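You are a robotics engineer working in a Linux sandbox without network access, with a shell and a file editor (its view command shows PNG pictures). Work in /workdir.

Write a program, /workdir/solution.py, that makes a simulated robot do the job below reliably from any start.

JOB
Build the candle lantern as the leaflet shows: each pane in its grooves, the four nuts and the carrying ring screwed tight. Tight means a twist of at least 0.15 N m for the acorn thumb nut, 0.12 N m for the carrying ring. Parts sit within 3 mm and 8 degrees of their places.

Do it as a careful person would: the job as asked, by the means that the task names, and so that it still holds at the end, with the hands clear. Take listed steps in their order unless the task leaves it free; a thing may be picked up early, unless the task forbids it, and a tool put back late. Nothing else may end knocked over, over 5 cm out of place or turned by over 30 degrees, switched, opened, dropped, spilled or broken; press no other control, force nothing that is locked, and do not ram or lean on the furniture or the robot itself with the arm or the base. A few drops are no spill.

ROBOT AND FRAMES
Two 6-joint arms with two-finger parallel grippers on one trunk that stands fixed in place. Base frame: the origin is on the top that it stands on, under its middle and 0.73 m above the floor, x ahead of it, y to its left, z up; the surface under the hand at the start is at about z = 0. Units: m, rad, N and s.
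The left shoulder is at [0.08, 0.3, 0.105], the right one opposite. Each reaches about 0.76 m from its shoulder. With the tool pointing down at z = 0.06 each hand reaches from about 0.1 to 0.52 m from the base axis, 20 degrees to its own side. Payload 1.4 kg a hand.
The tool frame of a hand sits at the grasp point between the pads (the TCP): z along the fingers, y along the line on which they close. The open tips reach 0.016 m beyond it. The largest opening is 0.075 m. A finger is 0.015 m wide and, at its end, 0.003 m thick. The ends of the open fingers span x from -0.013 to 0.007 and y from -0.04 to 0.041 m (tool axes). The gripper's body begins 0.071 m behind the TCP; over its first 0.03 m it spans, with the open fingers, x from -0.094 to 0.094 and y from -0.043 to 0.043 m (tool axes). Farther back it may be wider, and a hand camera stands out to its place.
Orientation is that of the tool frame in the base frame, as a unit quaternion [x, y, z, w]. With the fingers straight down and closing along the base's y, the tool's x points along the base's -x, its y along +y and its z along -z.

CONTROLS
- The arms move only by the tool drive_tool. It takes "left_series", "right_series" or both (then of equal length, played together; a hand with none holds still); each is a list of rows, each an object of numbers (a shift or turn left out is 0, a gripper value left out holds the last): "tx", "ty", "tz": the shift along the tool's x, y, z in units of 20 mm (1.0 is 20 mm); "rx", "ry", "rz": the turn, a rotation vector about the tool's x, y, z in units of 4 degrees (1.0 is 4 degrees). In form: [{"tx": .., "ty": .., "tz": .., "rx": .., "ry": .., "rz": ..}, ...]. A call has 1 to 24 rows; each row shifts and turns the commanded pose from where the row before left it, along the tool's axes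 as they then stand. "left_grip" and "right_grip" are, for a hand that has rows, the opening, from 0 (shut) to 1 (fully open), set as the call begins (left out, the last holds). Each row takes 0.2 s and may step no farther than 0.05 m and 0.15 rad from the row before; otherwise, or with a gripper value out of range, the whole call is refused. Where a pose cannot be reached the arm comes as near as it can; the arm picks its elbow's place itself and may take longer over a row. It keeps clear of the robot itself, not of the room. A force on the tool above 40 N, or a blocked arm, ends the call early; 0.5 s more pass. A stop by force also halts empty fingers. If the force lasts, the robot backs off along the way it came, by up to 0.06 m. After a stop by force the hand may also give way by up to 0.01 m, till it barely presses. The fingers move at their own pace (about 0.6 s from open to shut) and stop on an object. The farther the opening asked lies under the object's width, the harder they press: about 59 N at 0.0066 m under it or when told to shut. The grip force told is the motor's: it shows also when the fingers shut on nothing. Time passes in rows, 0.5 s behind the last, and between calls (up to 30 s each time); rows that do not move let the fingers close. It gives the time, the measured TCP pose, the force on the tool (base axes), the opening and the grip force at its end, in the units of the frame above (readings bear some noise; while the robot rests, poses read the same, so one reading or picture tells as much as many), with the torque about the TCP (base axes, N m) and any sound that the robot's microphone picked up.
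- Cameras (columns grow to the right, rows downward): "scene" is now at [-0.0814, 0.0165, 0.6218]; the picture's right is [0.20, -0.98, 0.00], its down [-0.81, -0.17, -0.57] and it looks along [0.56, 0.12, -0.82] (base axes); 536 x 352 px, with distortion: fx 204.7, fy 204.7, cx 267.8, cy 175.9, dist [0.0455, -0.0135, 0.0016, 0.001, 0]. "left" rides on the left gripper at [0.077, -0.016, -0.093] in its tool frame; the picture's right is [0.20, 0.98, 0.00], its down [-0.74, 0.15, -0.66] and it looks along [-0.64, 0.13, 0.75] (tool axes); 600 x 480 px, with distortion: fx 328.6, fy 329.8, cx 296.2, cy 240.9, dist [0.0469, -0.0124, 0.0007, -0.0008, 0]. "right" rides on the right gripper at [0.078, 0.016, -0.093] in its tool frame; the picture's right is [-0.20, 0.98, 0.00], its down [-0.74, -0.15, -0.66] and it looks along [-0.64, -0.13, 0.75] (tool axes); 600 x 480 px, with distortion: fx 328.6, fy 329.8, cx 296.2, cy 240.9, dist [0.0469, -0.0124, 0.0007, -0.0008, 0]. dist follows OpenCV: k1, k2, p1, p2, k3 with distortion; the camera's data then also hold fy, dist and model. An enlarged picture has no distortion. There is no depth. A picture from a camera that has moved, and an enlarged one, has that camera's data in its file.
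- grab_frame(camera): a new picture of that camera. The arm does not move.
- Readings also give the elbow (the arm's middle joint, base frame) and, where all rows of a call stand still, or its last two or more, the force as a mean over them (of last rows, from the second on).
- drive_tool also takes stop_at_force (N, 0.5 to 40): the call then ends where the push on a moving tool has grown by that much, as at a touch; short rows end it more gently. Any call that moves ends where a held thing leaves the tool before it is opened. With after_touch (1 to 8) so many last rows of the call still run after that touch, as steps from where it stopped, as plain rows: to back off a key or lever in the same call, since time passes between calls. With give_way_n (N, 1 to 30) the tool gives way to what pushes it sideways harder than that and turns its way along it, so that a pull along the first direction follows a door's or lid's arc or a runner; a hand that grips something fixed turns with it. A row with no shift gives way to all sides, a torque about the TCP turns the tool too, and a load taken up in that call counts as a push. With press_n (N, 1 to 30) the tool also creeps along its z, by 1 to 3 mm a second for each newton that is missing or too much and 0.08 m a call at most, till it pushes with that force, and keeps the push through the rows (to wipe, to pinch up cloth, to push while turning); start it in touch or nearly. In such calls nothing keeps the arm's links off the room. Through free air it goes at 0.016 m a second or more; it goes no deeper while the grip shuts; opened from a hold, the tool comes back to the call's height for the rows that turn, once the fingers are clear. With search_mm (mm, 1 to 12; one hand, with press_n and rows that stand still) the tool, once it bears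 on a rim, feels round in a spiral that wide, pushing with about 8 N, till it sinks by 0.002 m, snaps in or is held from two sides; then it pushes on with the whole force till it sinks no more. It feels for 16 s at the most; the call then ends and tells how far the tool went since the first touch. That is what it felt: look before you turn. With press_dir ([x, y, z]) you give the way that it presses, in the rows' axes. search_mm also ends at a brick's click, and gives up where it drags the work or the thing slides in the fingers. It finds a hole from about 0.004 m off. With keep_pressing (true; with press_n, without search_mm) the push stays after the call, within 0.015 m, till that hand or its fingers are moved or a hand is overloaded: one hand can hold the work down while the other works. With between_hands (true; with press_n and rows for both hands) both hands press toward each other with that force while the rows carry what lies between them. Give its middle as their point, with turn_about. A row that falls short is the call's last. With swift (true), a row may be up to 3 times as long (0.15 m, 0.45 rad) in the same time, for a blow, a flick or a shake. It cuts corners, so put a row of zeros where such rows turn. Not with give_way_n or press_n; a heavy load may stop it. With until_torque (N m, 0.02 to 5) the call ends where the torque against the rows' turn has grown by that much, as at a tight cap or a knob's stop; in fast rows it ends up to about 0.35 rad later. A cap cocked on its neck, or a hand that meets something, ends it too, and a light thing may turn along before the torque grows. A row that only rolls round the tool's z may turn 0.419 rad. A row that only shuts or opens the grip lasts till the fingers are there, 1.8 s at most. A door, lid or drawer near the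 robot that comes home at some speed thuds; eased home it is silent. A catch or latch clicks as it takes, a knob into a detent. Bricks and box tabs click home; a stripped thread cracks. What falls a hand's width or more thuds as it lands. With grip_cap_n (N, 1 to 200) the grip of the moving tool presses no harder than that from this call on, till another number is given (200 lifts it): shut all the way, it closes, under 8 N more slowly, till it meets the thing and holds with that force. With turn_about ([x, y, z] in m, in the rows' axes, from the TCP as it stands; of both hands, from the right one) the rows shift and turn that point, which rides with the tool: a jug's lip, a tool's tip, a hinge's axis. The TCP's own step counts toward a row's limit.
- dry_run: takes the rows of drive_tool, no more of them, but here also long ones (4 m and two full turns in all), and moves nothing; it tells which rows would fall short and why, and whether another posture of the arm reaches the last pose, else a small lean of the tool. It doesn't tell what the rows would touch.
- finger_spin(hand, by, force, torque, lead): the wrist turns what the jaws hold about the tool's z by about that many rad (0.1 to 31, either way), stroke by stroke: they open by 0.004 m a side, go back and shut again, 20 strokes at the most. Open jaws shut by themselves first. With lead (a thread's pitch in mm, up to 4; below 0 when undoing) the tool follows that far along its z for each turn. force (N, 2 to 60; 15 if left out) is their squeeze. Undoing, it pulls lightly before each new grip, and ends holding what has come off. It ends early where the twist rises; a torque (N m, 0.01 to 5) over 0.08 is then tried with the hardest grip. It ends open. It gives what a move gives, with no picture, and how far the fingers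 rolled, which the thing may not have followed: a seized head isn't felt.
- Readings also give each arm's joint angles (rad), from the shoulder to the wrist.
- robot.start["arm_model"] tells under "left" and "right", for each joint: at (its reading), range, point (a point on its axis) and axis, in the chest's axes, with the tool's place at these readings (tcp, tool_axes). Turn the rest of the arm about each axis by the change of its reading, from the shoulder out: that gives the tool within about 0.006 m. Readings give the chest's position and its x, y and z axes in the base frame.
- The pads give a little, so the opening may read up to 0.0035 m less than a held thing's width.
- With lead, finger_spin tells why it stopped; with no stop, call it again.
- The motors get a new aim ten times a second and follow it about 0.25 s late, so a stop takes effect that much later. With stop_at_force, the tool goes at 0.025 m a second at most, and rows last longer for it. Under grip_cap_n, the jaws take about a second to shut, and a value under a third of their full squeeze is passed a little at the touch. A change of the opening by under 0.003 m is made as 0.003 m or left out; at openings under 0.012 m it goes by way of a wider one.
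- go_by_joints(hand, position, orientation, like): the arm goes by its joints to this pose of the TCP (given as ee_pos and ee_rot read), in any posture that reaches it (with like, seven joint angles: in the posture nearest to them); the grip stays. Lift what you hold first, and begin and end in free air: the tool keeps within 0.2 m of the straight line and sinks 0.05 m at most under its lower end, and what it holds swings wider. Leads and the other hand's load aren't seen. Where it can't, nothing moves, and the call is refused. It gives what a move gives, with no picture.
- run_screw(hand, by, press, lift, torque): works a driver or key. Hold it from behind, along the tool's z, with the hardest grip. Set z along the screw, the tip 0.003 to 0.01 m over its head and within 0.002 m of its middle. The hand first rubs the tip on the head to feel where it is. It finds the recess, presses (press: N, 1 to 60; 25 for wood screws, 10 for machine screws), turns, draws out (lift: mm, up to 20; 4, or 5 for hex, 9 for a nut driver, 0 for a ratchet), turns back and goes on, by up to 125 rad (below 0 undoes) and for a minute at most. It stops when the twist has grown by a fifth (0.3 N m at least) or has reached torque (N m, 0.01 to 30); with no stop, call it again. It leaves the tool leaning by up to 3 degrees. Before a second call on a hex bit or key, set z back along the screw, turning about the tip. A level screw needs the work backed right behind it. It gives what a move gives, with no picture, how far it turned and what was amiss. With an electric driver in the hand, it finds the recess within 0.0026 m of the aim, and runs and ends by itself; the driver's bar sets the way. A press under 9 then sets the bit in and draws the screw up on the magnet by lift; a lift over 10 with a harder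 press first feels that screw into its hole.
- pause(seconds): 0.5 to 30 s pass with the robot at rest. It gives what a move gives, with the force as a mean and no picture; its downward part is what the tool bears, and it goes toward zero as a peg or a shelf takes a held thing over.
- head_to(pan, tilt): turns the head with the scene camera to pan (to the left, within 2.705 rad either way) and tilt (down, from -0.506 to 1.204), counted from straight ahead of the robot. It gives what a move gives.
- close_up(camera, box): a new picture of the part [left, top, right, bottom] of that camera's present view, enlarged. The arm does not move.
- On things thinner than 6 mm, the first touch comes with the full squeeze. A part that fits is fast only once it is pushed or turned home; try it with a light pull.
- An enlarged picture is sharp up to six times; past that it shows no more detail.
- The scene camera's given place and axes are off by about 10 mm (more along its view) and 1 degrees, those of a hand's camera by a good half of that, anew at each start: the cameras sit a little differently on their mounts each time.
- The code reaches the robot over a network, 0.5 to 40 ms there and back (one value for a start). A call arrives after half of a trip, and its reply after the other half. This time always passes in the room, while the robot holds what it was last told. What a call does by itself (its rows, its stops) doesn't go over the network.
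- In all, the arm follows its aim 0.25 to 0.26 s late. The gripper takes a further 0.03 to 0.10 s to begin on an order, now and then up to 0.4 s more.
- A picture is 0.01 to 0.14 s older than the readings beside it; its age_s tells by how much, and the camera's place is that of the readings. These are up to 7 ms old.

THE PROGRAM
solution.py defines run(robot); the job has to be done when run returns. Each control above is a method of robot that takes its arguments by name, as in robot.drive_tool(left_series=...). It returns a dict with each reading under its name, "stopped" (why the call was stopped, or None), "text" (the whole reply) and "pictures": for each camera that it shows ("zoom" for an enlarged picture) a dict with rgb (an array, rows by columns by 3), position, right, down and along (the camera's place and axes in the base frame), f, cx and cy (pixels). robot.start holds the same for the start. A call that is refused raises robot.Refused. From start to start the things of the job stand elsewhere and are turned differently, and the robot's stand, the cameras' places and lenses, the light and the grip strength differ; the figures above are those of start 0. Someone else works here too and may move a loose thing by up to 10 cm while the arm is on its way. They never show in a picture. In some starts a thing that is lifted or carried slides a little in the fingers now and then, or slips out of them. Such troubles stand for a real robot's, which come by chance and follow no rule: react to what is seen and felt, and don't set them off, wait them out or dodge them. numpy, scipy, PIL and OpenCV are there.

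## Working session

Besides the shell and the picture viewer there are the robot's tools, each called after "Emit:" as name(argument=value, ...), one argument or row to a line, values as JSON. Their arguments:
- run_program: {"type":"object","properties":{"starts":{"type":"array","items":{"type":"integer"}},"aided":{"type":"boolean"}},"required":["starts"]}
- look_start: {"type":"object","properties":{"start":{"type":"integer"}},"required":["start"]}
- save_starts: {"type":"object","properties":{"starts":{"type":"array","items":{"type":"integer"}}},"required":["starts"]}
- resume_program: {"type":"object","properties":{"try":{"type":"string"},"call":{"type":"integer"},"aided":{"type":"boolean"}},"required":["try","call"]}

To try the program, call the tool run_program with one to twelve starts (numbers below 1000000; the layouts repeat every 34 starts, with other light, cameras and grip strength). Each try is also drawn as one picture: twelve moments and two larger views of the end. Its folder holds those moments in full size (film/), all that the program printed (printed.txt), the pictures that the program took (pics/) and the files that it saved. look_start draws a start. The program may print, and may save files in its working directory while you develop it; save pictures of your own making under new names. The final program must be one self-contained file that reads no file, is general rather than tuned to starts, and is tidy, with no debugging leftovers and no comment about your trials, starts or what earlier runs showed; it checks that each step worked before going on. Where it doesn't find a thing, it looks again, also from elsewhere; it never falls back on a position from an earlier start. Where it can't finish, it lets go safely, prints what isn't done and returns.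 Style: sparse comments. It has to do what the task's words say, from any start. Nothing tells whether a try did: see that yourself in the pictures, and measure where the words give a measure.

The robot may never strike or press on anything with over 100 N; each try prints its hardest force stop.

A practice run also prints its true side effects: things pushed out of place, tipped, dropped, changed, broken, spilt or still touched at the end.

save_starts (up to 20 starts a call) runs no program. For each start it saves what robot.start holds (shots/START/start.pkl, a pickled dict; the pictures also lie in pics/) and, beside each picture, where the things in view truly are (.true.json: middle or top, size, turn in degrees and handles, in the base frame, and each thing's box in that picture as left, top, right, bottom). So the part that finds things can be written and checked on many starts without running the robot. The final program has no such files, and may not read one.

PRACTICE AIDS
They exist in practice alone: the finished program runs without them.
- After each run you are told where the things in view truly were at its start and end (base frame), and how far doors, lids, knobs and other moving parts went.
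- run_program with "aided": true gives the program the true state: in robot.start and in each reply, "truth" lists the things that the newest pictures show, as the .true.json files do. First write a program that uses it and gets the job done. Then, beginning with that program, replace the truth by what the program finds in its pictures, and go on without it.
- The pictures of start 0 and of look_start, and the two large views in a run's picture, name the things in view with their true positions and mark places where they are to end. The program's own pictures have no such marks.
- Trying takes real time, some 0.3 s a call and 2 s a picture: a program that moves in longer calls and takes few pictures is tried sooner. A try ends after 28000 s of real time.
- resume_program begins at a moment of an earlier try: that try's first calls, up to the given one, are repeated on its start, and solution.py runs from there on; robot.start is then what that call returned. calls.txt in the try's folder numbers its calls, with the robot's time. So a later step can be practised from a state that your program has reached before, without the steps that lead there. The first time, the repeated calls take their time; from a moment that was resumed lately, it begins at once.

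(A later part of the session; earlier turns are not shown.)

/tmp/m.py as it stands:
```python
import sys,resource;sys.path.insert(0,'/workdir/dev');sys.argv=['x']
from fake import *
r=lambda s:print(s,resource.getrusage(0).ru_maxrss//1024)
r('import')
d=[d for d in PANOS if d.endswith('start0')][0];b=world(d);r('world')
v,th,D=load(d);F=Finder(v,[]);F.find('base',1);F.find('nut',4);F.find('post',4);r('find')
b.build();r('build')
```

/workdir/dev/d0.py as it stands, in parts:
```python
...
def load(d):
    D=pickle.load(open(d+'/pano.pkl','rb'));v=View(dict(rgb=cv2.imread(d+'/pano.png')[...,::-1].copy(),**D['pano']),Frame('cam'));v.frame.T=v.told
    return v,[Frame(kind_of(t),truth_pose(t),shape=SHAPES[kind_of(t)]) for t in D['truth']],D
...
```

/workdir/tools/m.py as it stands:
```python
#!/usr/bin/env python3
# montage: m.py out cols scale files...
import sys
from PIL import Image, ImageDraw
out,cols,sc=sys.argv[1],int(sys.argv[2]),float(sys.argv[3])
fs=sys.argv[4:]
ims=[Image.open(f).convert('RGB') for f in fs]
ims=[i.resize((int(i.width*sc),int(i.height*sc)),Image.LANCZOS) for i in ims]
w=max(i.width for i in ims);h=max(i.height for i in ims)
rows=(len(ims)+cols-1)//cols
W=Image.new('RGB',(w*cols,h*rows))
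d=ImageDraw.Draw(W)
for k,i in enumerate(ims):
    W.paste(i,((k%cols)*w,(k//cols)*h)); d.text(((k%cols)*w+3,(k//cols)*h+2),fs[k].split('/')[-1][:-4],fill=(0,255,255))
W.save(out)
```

```bash
cd /workdir; ls runs/044_start28 runs/044_start27 | head -60; ls shots/28 shots/28/pics; tail -30 runs/044_start28/log.txt | cut -c1-200; tail -30 runs/044_start27/log.txt | cut -c1-200; cat dev/k5.py; cat dev/k3.py
```

```text
runs/044_start27:
calls.txt
film
film.png
log.txt
pics
printed.txt
solution.py

runs/044_start28:
F0101.pkl
F0104.pkl
F0113.pkl
F0116.pkl
F0120.pkl
F0127.pkl
F0130.pkl
F0132.pkl
F0139.pkl
F0142.pkl
F0146.pkl
F0154.pkl
F0168.pkl
F0170.pkl
F0181.pkl
F0187.pkl
F0189.pkl
F0195.pkl
F0197.pkl
F0205.pkl
F0206.pkl
F0211.pkl
F0221.pkl
F0223.pkl
F0228.pkl
F0231.pkl
F0240.pkl
F0241.pkl
F0247.pkl
F0257.pkl
F0259.pkl
F0265.pkl
F0268.pkl
F0275.pkl
F0277.pkl
F0286.pkl
F0287.pkl
F0291.pkl
F0301.pkl
F0303.pkl
F0309.pkl
F0312.pkl
F0319.pkl
F0321.pkl
F0328.pkl
F0330.pkl
F0338.pkl
F0339.pkl
F0343.pkl
F0347.pkl
shots/28:
pics
start.pkl

shots/28/pics:
000_left.json
000_left.png
000_left.true.json
000_right.json
000_right.png
000_right.true.json
000_scene.json
000_scene.png
000_scene.true.json
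[715 c642 2100s cpu148] plan pane 0.28 left [0.25, 0.61, 0.85, 0.85]
[716 c642 2100s cpu148] passes 0.613
[717 c644 2111s cpu149] locate pane 0.205 [ 0.67  6.5   0.   -6.27  0.    0.19] [ 0.61 -4.39  0.81  0.03  0.03 -0.04]
[718 c644 2111s cpu149] TROUBLE the pane is not where it was
[719 c653 2124s cpu149] base False 0.923 [ 0.16  0.   -0.01  0.   -0.05  0.  ]
[738 c653 2129s cpu154] survey {'roof': 1, 'pane': 1, 'post': 0, 'socket': 0, 'candle': 0, 'ring': 1, 'nut': 4}
[739 c653 2129s cpu154] plan pane 0.28 left [0.25, 0.56, 0.85, 0.85]
[740 c653 2129s cpu154] passes 0.561
[741 c656 2145s cpu154] locate pane 0.245 [-2.11 -3.94 -0.    3.73 -0.    0.14] [-1.33  2.46 -0.67 -0.02 -0.05  0.04]
[742 c656 2145s cpu154] TROUBLE the pane is not where it was
[743 c666 2161s cpu155] base False 0.915 [ 0.07 -0.04 -0.01 -0.02 -0.03  0.  ]
[762 c666 2166s cpu159] survey {'roof': 1, 'pane': 1, 'post': 0, 'socket': 0, 'candle': 0, 'ring': 1, 'nut': 4}
[763 c666 2166s cpu159] plan pane 0.28 left [0.25, 0.44, 0.85, 0.85]
[764 c669 2184s cpu160] locate pane 0.298 [-0.41  3.6   0.   -3.88  0.01 -4.92] [ 2.24 -2.5   1.61 -0.19 -0.57 -0.22]
[765 c669 2184s cpu160] TROUBLE the pane is not where it was
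[766 c678 2202s cpu161] base False 0.914 [ 0.05 -0.   -0.01  0.01 -0.02 -0.01]
[789 c678 2207s cpu166] survey {'roof': 1, 'pane': 1, 'post': 0, 'socket': 0, 'candle': 0, 'ring': 1, 'nut': 4}
[790 c680 2219s cpu166] examine pane
[795 c680 2219s cpu167] examined pane [ 0.31 -0.32  0.07] 22.013
[796 c680 2219s cpu167] plan pane 0.795 right [0.0, 0.8, 0.85, 0.85]
[797 c682 2226s cpu167] locate pane 0.226 [ 1.76  0.33 12.57  2.06 -5.36 -7.09] [ 5.98  0.18  5.49 -0.2   0.35 -0.32]
[798 c682 2226s cpu167] TROUBLE the pane is not where it was
[799 c691 2238s cpu168] base False 0.91 [-0.02  0.   -0.01 -0.01  0.01  0.01]
[819 c691 2241s cpu171] survey {'roof': 1, 'pane': 1, 'post': 0, 'socket': 0, 'candle': 0, 'ring': 1, 'nut': 4}
[820 c693 2253s cpu171] examine pane
[825 c693 2254s cpu171] examined pane [ 0.24 -0.3   0.08] 28.35
[826 c693 2254s cpu171] plan pane 0.293 left [0.25, 0.6, 0.85, 0.85]
[827 c693 2254s cpu171] passes 0.596
[828 c695 2260s cpu172] locate pane 0.469 [ 1.37  1.96  0.06 -1.62  1.23  1.75] [ 0.84 -1.28  0.07  0.06  0.03  0.07]
[829 c695 2260s cpu172] TROUBLE the pane is not where it was
[306 c177 692s cpu128] base True 0.645 [-0.14  0.02 -0.    0.03  0.01 -0.01]
[335 c177 700s cpu137] survey {'roof': 1, 'pane': 4, 'post': 4, 'socket': 1, 'candle': 1, 'ring': 1, 'nut': 4}
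[347 c200 766s cpu140] stays base 0.663 0.74
[348 c201 768s cpu140] stays roof 0.896 3.037
   !! 202 drive_tool stopped in row 13 (right hand): the force on the tool passed its limit at 45 N (the readings are from after the stop); the commanded pose is now the measured one []
[349 c202 775s cpu142] TROUBLE the right arm was stopped in row 13 (right hand): the force on the tool passed its limit at 45 N (the readings are from after the stop); the commanded pose is now the me
[350 c210 785s cpu143] base False 0.664 [-0.23  0.57  0.    0.04  0.02 -0.03]
[379 c210 794s cpu152] survey {'roof': 1, 'pane': 4, 'post': 4, 'socket': 1, 'candle': 1, 'ring': 1, 'nut': 4}
[380 c217 809s cpu152] base False 0.657 [ 0.04  0.08 -0.    0.03  0.01 -0.03]
[409 c217 817s cpu161] survey {'roof': 1, 'pane': 4, 'post': 4, 'socket': 1, 'candle': 1, 'ring': 1, 'nut': 4}
[421 c241 891s cpu164] stays base 0.665 0.778
[422 c242 893s cpu164] stays roof 0.908 2.97
   !! 243 drive_tool stopped in row 13 (right hand): the force on the tool passed its limit at 45 N (the readings are from after the stop); the commanded pose is now the measured one []
[423 c243 901s cpu166] TROUBLE the right arm was stopped in row 13 (right hand): the force on the tool passed its limit at 45 N (the readings are from after the stop); the commanded pose is now the me
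[424 c251 911s cpu166] base False 0.673 [-0.08  0.76 -0.    0.04  0.01 -0.06]
[453 c251 920s cpu175] survey {'roof': 1, 'pane': 4, 'post': 4, 'socket': 1, 'candle': 1, 'ring': 1, 'nut': 4}
[454 c258 935s cpu176] base False 0.665 [-0.05  0.05  0.    0.04  0.02  0.  ]
[483 c258 944s cpu185] survey {'roof': 1, 'pane': 4, 'post': 4, 'socket': 1, 'candle': 1, 'ring': 1, 'nut': 4}
[495 c283 1019s cpu188] stays base 0.68 0.742
[496 c284 1020s cpu188] stays roof 0.92 2.617
   !! 285 drive_tool stopped in row 13 (right hand): the force on the tool passed its limit at 41 N (the readings are from after the stop); the commanded pose is now the measured one []
[497 c285 1028s cpu190] TROUBLE the right arm was stopped in row 13 (right hand): the force on the tool passed its limit at 41 N (the readings are from after the stop); the commanded pose is now the m
[498 c293 1036s cpu191] base False 0.671 [-0.21  0.63 -0.    0.04  0.01 -0.03]
[526 c293 1045s cpu200] survey {'roof': 1, 'pane': 4, 'post': 4, 'socket': 1, 'candle': 1, 'ring': 1, 'nut': 4}
[527 c300 1059s cpu200] base False 0.673 [-0.01  0.06 -0.    0.04  0.01  0.  ]
[555 c300 1067s cpu209] survey {'roof': 1, 'pane': 4, 'post': 4, 'socket': 1, 'candle': 1, 'ring': 1, 'nut': 4}
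[567 c325 1140s cpu212] stays base 0.674 0.724
[568 c326 1141s cpu212] stays roof 0.92 2.599
   !! 327 drive_tool stopped in row 13 (right hand): the force on the tool passed its limit at 43 N (the readings are from after the stop); the commanded pose is now the measured one []
[569 c327 1148s cpu214] TROUBLE the right arm was stopped in row 13 (right hand): the force on the tool passed its limit at 43 N (the readings are from after the stop); the commanded pose is now the m
from k3 import *
import time
def lg(*a,**k):
    if a[0]!='guess' or (len(sys.argv)>3 and a[1]==sys.argv[3]):print(*a)
lib.log=lg
b=Builder(Replay(sys.argv[1],int(sys.argv[2])))
for a in b.arms:a.update(b.parking(a))
v=b.head.take();b.head.frame.T=v.told;b.left.wall=b.right.wall=Finder(v,b.bodies()).find_wall()
b.park=lambda a:None
t=time.time();b.survey();print(time.time()-t)
np.set_printoptions(precision=3)
print([(f.name,centre(f)[:2]) for f in b.things if f.name in('base','candle')])
from util import *
import lib,json
def pic(f):
    d=json.load(open(f+'.json'));d['rgb']=np.array(Image.open(f+'.png').convert('RGB'));return d
class Replay:
    Refused=KeyError
    def __init__(s,run,first):
        import glob;s.start=pickle.load(open('/workdir/shots/%d/start.pkl'%(int(run.split('start')[1])%34),'rb'))
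        s.start['pictures']={k:pic(f'/workdir/runs/{run}/pics/000_{k}') for k in('scene','left','right')}
        s.files=[f[:-4] for f in sorted(glob.glob(f'/workdir/runs/{run}/pics/*.png'),key=lambda f:int(f.split('/')[-1].split('_')[0])) if int(f.split('/')[-1].split('_')[0])>=first]
    def grab_frame(s,camera):return dict(pictures={camera:pic(s.files.pop(0))})
    def close_up(s,camera,box):return dict(pictures={'zoom':pic(s.files.pop(0))})
def log(*a,**k):print(*a)
lib.log=log;lib.mmdeg=mmdeg
if __name__=='__main__':
    b=Builder(Replay(sys.argv[1],int(sys.argv[2])))
    for a in b.arms:a.update(b.parking(a))
    v=b.head.take();b.head.frame.T=v.told;b.left.wall=b.right.wall=Finder(v,b.bodies()).find_wall()
    whole=b.head.take();L=Finder(whole,b.bodies()).find_leaflet(b.left.wall);print(b.left.wall[:2,3],[l.T[:2,3] for l in L])
    f=Finder(b.panorama(whole),b.bodies()+L)
    print(f.find('base',1))
    base=Frame('base',flat(.266,-.01,-14*DEG),shape=SHAPES['base']);fit=Fit([f.view],[[base]],{base:freedom(base,6,4)},f.known);print(fit.quality(base),base.T[:3,3])
    montage([overlay(fit,f.view),np.uint8(255*f.maps[DARK])[...,None].repeat(3,2)],2)
```

```bash
cd /workdir; python3 tools/m.py /tmp/a.png 2 1.6 shots/28/pics/000_scene.png shots/27/pics/000_scene.png; python3 - <<'E'
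import json
for n in (27,28):
    d=json.load(open(f'/workdir/shots/{n}/pics/000_scene.true.json'))
    for t in (d if isinstance(d,list) else d.get('things',d)): print(n,str(t)[:230])
E
cat dev/r5.py; cat dev/log.py; ls dev
```

```text
27 {'name': 'lantern base', 'centre': [0.083, 0.12, 0.079], 'size': [0.132, 0.132, 0.157], 'yaw': -64.0, 'tilt': 0, 'foot_top_z': [0.0, 0.157], 'box': [185, 188, 265, 286]}
27 {'name': 'candle socket', 'centre': [0.676, 0.304, 0.018], 'size': [0.054, 0.054, 0.036], 'yaw': 45.0, 'tilt': 0, 'foot_top_z': [0.0, 0.036], 'box': [218, 57, 233, 73]}
27 {'name': 'wax candle', 'centre': [0.36, -0.087, 0.032], 'size': [0.035, 0.035, 0.064], 'yaw': 164.0, 'tilt': 0, 'foot_top_z': [0.0, 0.064], 'box': [327, 145, 344, 170]}
27 {'name': 'grooved corner post', 'centre': [0.462, 0.294, 0.01], 'size': [0.02, 0.02, 0.125], 'yaw': -121.0, 'tilt': 90, 'foot_top_z': [0.0, 0.02], 'box': [188, 99, 226, 128]}
27 {'name': 'amber pane', 'centre': [0.176, 0.026, 0.067], 'size': [0.093, 0.003, 0.123], 'yaw': -146.0, 'tilt': 3, 'foot_top_z': [0.006, 0.129], 'box': [270, 174, 290, 231]}
27 {'name': 'grooved corner post', 'centre': [0.6, 0.215, 0.01], 'size': [0.02, 0.02, 0.125], 'yaw': -134.0, 'tilt': 90, 'foot_top_z': [0.0, 0.02], 'box': [226, 75, 262, 98]}
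27 {'name': 'amber pane', 'centre': [0.202, -0.013, 0.067], 'size': [0.093, 0.003, 0.123], 'yaw': -146.0, 'tilt': 3, 'foot_top_z': [0.006, 0.129], 'box': [288, 166, 315, 225]}
27 {'name': 'grooved corner post', 'centre': [0.537, 0.358, 0.01], 'size': [0.02, 0.02, 0.125], 'yaw': -108.0, 'tilt': 90, 'foot_top_z': [0.0, 0.02], 'box': [180, 82, 203, 108]}
27 {'name': 'amber pane', 'centre': [0.223, -0.044, 0.067], 'size': [0.093, 0.003, 0.123], 'yaw': -146.0, 'tilt': 3, 'foot_top_z': [0.006, 0.129], 'box': [303, 162, 329, 218]}
27 {'name': 'grooved corner post', 'centre': [0.656, 0.465, 0.01], 'size': [0.02, 0.02, 0.125], 'yaw': -162.0, 'tilt': 90, 'foot_top_z': [0.0, 0.02], 'box': [157, 61, 164, 68]}
27 {'name': 'amber pane', 'centre': [0.246, -0.078, 0.067], 'size': [0.093, 0.003, 0.123], 'yaw': -146.0, 'tilt': 3, 'foot_top_z': [0.006, 0.129], 'box': [319, 156, 347, 213]}
27 {'name': 'lantern roof', 'centre': [0.519, 0.079, 0.037], 'size': [0.132, 0.132, 0.073], 'yaw': 38.0, 'tilt': 0, 'foot_top_z': [0.0, 0.073], 'box': [253, 93, 312, 135]}
27 {'name': 'acorn thumb nut', 'centre': [0.309, -0.14, 0.015], 'size': [0.022, 0.022, 0.029], 'yaw': 124.0, 'tilt': 0, 'foot_top_z': [0.0, 0.029], 'box': [347, 176, 358, 186]}
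27 {'name': 'acorn thumb nut', 'centre': [0.282, 0.063, 0.015], 'size': [0.022, 0.022, 0.029], 'yaw': 61.0, 'tilt': 0, 'foot_top_z': [0.0, 0.029], 'box': [268, 171, 277, 181]}
27 {'name': 'acorn thumb nut', 'centre': [0.531, 0.225, 0.015], 'size': [0.022, 0.022, 0.029], 'yaw': 41.0, 'tilt': 0, 'foot_top_z': [0.0, 0.029], 'box': [232, 95, 240, 105]}
27 {'name': 'acorn thumb nut', 'centre': [0.29, 0.243, 0.015], 'size': [0.022, 0.022, 0.029], 'yaw': 128.0, 'tilt': 0, 'foot_top_z': [0.0, 0.029], 'box': [201, 156, 210, 167]}
28 {'name': 'lantern base', 'centre': [0.298, 0.003, 0.079], 'size': [0.132, 0.132, 0.157], 'yaw': -91.0, 'tilt': 0, 'foot_top_z': [0.0, 0.157], 'box': [279, 149, 330, 215]}
28 {'name': 'candle socket', 'centre': [0.224, 0.145, 0.018], 'size': [0.054, 0.054, 0.036], 'yaw': -57.0, 'tilt': 0, 'foot_top_z': [0.0, 0.036], 'box': [247, 194, 264, 210]}
28 {'name': 'wax candle', 'centre': [0.468, 0.131, 0.032], 'size': [0.035, 0.035, 0.064], 'yaw': 38.0, 'tilt': 0, 'foot_top_z': [0.0, 0.064], 'box': [271, 138, 281, 155]}
28 {'name': 'grooved corner post', 'centre': [0.272, 0.232, 0.01], 'size': [0.02, 0.02, 0.125], 'yaw': -67.0, 'tilt': 90, 'foot_top_z': [0.0, 0.02], 'box': [231, 170, 240, 203]}
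28 {'name': 'amber pane', 'centre': [0.19, -0.304, 0.024], 'size': [0.093, 0.003, 0.123], 'yaw': -92.0, 'tilt': 110, 'foot_top_z': [0.0, 0.049], 'box': [386, 220, 427, 270]}
28 {'name': 'grooved corner post', 'centre': [0.338, 0.316, 0.01], 'size': [0.02, 0.02, 0.125], 'yaw': -85.0, 'tilt': 90, 'foot_top_z': [0.0, 0.02], 'box': [211, 152, 227, 182]}
28 {'name': 'amber pane', 'centre': [0.269, -0.299, 0.067], 'size': [0.093, 0.003, 0.123], 'yaw': -83.0, 'tilt': 5, 'foot_top_z': [0.006, 0.129], 'box': [385, 203, 442, 220]}
28 {'name': 'grooved corner post', 'centre': [0.389, 0.359, 0.01], 'size': [0.02, 0.02, 0.125], 'yaw': -93.0, 'tilt': 90, 'foot_top_z': [0.0, 0.02], 'box': [203, 141, 223, 169]}
28 {'name': 'amber pane', 'centre': [0.32, -0.294, 0.067], 'size': [0.093, 0.003, 0.123], 'yaw': -83.0, 'tilt': 5, 'foot_top_z': [0.006, 0.129], 'box': [381, 183, 434, 206]}
28 {'name': 'grooved corner post', 'centre': [0.261, 0.44, 0.01], 'size': [0.02, 0.02, 0.125], 'yaw': -117.0, 'tilt': 90, 'foot_top_z': [0.0, 0.02], 'box': [160, 164, 195, 188]}
28 {'name': 'amber pane', 'centre': [0.354, -0.287, 0.067], 'size': [0.093, 0.003, 0.123], 'yaw': -83.0, 'tilt': 3, 'foot_top_z': [0.006, 0.129], 'box': [379, 176, 430, 194]}
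28 {'name': 'lantern roof', 'centre': [0.511, -0.1, 0.037], 'size': [0.132, 0.132, 0.073], 'yaw': -73.0, 'tilt': 0, 'foot_top_z': [0.0, 0.073], 'box': [316, 140, 357, 169]}
28 {'name': 'acorn thumb nut', 'centre': [0.288, -0.148, 0.015], 'size': [0.022, 0.022, 0.029], 'yaw': -179.0, 'tilt': 0, 'foot_top_z': [0.0, 0.029], 'box': [344, 201, 352, 209]}
28 {'name': 'acorn thumb nut', 'centre': [0.124, -0.021, 0.015], 'size': [0.022, 0.022, 0.029], 'yaw': 150.0, 'tilt': 0, 'foot_top_z': [0.0, 0.029], 'box': [298, 241, 306, 249]}
28 {'name': 'acorn thumb nut', 'centre': [0.397, -0.006, 0.015], 'size': [0.022, 0.022, 0.029], 'yaw': -38.0, 'tilt': 0, 'foot_top_z': [0.0, 0.029], 'box': [305, 166, 312, 174]}
28 {'name': 'acorn thumb nut', 'centre': [0.398, 0.125, 0.015], 'size': [0.022, 0.022, 0.029], 'yaw': 34.0, 'tilt': 0, 'foot_top_z': [0.0, 0.029], 'box': [270, 160, 276, 167]}
@guarded
def run(robot):
    DUMP[0] = False; BAD[0] = 20
    b = Builder(robot)
    try:
        b.prepare()
        log("calibrated", b.misses, b.base.T[:2, 3], yaw_of(b.base.T) / DEG)
        DUMP[0] = True
        b.build()
        print("FINISHED", robot.n)
    except b.troubles as trouble:
        b.give_up(trouble)
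import pickle, time, sys
np.set_printoptions(precision=2, suppress=True, linewidth=220)
np.set_printoptions(legacy='1.25')
QUIET = ["settle", "guess", "sight", "mount", "parked", "pano"]; T0 = time.time(); NLOG = [0]; ROBOT = [None]; BAD = [2]
def say(*a, **k):
    with open("log.txt", "a") as f: print(*a, file=f)
def mmdeg(x): return np.r_[x[:3] * 1000, x[3:] / DEG]
def overlay(fit, view):
    im = (255 * (view.rgb / 255) ** 0.7).astype(np.uint8)
    for t in fit.traces:
        if t.view is view:
            for p, a, f in zip(t.uv, t.agreement(), t.faint): cv2.circle(im, tuple(np.round(p * 4).astype(int)), 3, (0, 255, 255 * int(f)) if a else (255, 0, 255 * int(f)), -1, cv2.LINE_AA, 2)
    return im
def log(*a, fit=None, views=None, keep=True, done=None, dump=None, trouble=None):
    if dump:
        with open(f"V{NLOG[0] + 1:04d}.pkl", "wb") as f: _P(f).dump(dump)
    if trouble is not None and not isinstance(trouble, Trouble):
        import traceback; say(''.join(traceback.format_exception(trouble)))
    if done: checkpoint(done, a[1]); a += (" ".join(f"{n[:2]}{len(done.seated(n))}" for n in STEPS),)
    if a[0] == 'TROUBLE':
        print(*a, ROBOT[0].n); BAD[0] -= 1
        if BAD[0] < 0: say(*a); raise SystemError('too many')
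    NLOG[0] += 1
    if a[0] not in QUIET or (fit is not None and keep): say(f"[{NLOG[0]} c{ROBOT[0].n if ROBOT[0] else 0} {time.time() - T0:.0f}s cpu{time.process_time():.0f}]", *[round(float(x), 3) if isinstance(x, (float, np.floating)) else x for x in a], flush=True)
    if fit is not None and keep:
        views = views or list(dict.fromkeys(t.view for t in fit.traces))
        if views:
            ims = [overlay(fit, v) for v in views]; h = max(i.shape[0] for i in ims)
            cv2.imwrite(f"L{NLOG[0]:04d}_{a[0].replace(' ', '_')}.jpg", np.hstack([np.pad(i, ((0, h - i.shape[0]), (0, 0), (0, 0))) for i in ims])[..., ::-1])
class Spy:
    def __init__(s, robot): s.r = robot; s.n = 0; s.start = robot.start; s.Refused = robot.Refused; s.truth = robot.start.get("truth") or []; s.last = robot.start; ROBOT[0] = s
    def __getattr__(s, k):
        if k.startswith("__"): raise AttributeError(k)
        def call(**kw):
            if s.n > 1900: raise SystemError("too long")
            r = getattr(s.r, k)(**kw); s.n += 1; s.last = r
            if r.get("truth") and r.get("pictures"): s.truth = r["truth"]
            if r.get("stopped") or "reach" in r["text"] or "sound" in r["text"].lower(): say("   !!", s.n, k, r.get("stopped"), [l for l in r["text"].split("\n") if "reach" in l or "sound" in l.lower()], flush=True)
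            return r
        return call
KINDS = dict(base="base", socket="socket", candle="wax", post="post", pane="pane", roof="roof", nut="nut", ring="ring")
def kind_of(t): return [k for k, w in KINDS.items() if w in t["name"].split()][0]
def truth_pose(t):
    k = kind_of(t); x, y, z = t["centre"]; yaw = t.get("yaw", 0) * DEG
    if k == "post": return flat(x, y, yaw + PI / 2, z) @ turn(Y, PI / 2) @ shift(z=-POST_LENGTH / 2)
    return flat(x, y, yaw, 0.006 if k == "pane" else 0)
class _P(pickle.Pickler):
    def persistent_id(s, o):
        if isinstance(o, Spy): return ("robot",)
        if isinstance(o, type) and globals().get(o.__name__) is o and o.__module__ == Frame.__module__: return ("cls", o.__name__)
        if isinstance(o, Shape):
            for n, v in globals().items():
                if v is o: return ("g", n)
                if isinstance(v, dict) and n.isupper():
                    for k, w in v.items():
                        if w is o: return ("d", n, k)
class _U(pickle.Unpickler):
    def persistent_load(s, p): return ROBOT[0] if p[0] == "robot" else globals()[p[1]] if p[0] != "d" else globals()[p[1]][p[2]]
def checkpoint(b, name):
    with open(f"ck_{ROBOT[0].n}.pkl", "wb") as f: _P(f).dump(b)
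def restore(run, call):
    ROBOT[0].n = call
    with open(f"/workdir/runs/{run}/ck_{call}.pkl", "rb") as f: return _U(f).load()
def guarded(f):
    def run(robot):
        import traceback
        try: f(Spy(robot))
        except Exception: print(''.join(l for l in traceback.format_exc().splitlines(True) if l.strip() and l.strip()[0] not in '~^')[-350:])
    return run
View.__getstate__ = lambda s: {k: v for k, v in s.__dict__.items() if k != "tones"}
DUMP = [False]; _fit_init = Fit.__init__
def _dumping(s, views, groups, free, others=(), *a, **kw):
    if DUMP[0] and views[0].size[0] <= 600:
        with open(f"F{NLOG[0] + 1:04d}.pkl", "wb") as f: _P(f).dump((views, groups, free, list(others)))
    _fit_init(s, views, groups, free, others, *a, **kw)
Fit.__init__ = _dumping
def load_fit(path):
    with open(path, "rb") as f: return _U(f).load()
b1.py
b2.py
b3.py
c1.py
c2.py
c3.py
c4.py
c5.py
c6.py
d0.py
d1.py
d2.py
d3.py
e1.py
e2.py
e3.py
f1.py
f2.py
fake.py
g1.py
g2.py
g3.py
g4.py
g5.py
g6.py
g7.py
g8.py
h1.py
h2.py
h3.py
inject.py
k1.py
k2.py
k3.py
k4.py
k5.py
k6.py
k7.py
k8.py
keep_040.py
lay.py
lay2.py
log.py
p1.py
p2.py
p3.py
p4.py
p5.py
p6.py
p7.py
p8.py
p9.py
r1.py
r2.py
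r3.py
r4.py
r5.py
s1.py
s2.py
s3.py
s4.py
s5.py
t1.py
t2.py
util.py
v1.py
v2.py
v3.py
w0.py
w1.py
w2.py
worlds.pkl
x1.py
x2.py
x3.py
y1.py
y10.py
y11.py
y12.py
y2.py
y3.py
y4.py
y5.py
y6.py
y7.py
y8.py
y9.py
z1.py
```

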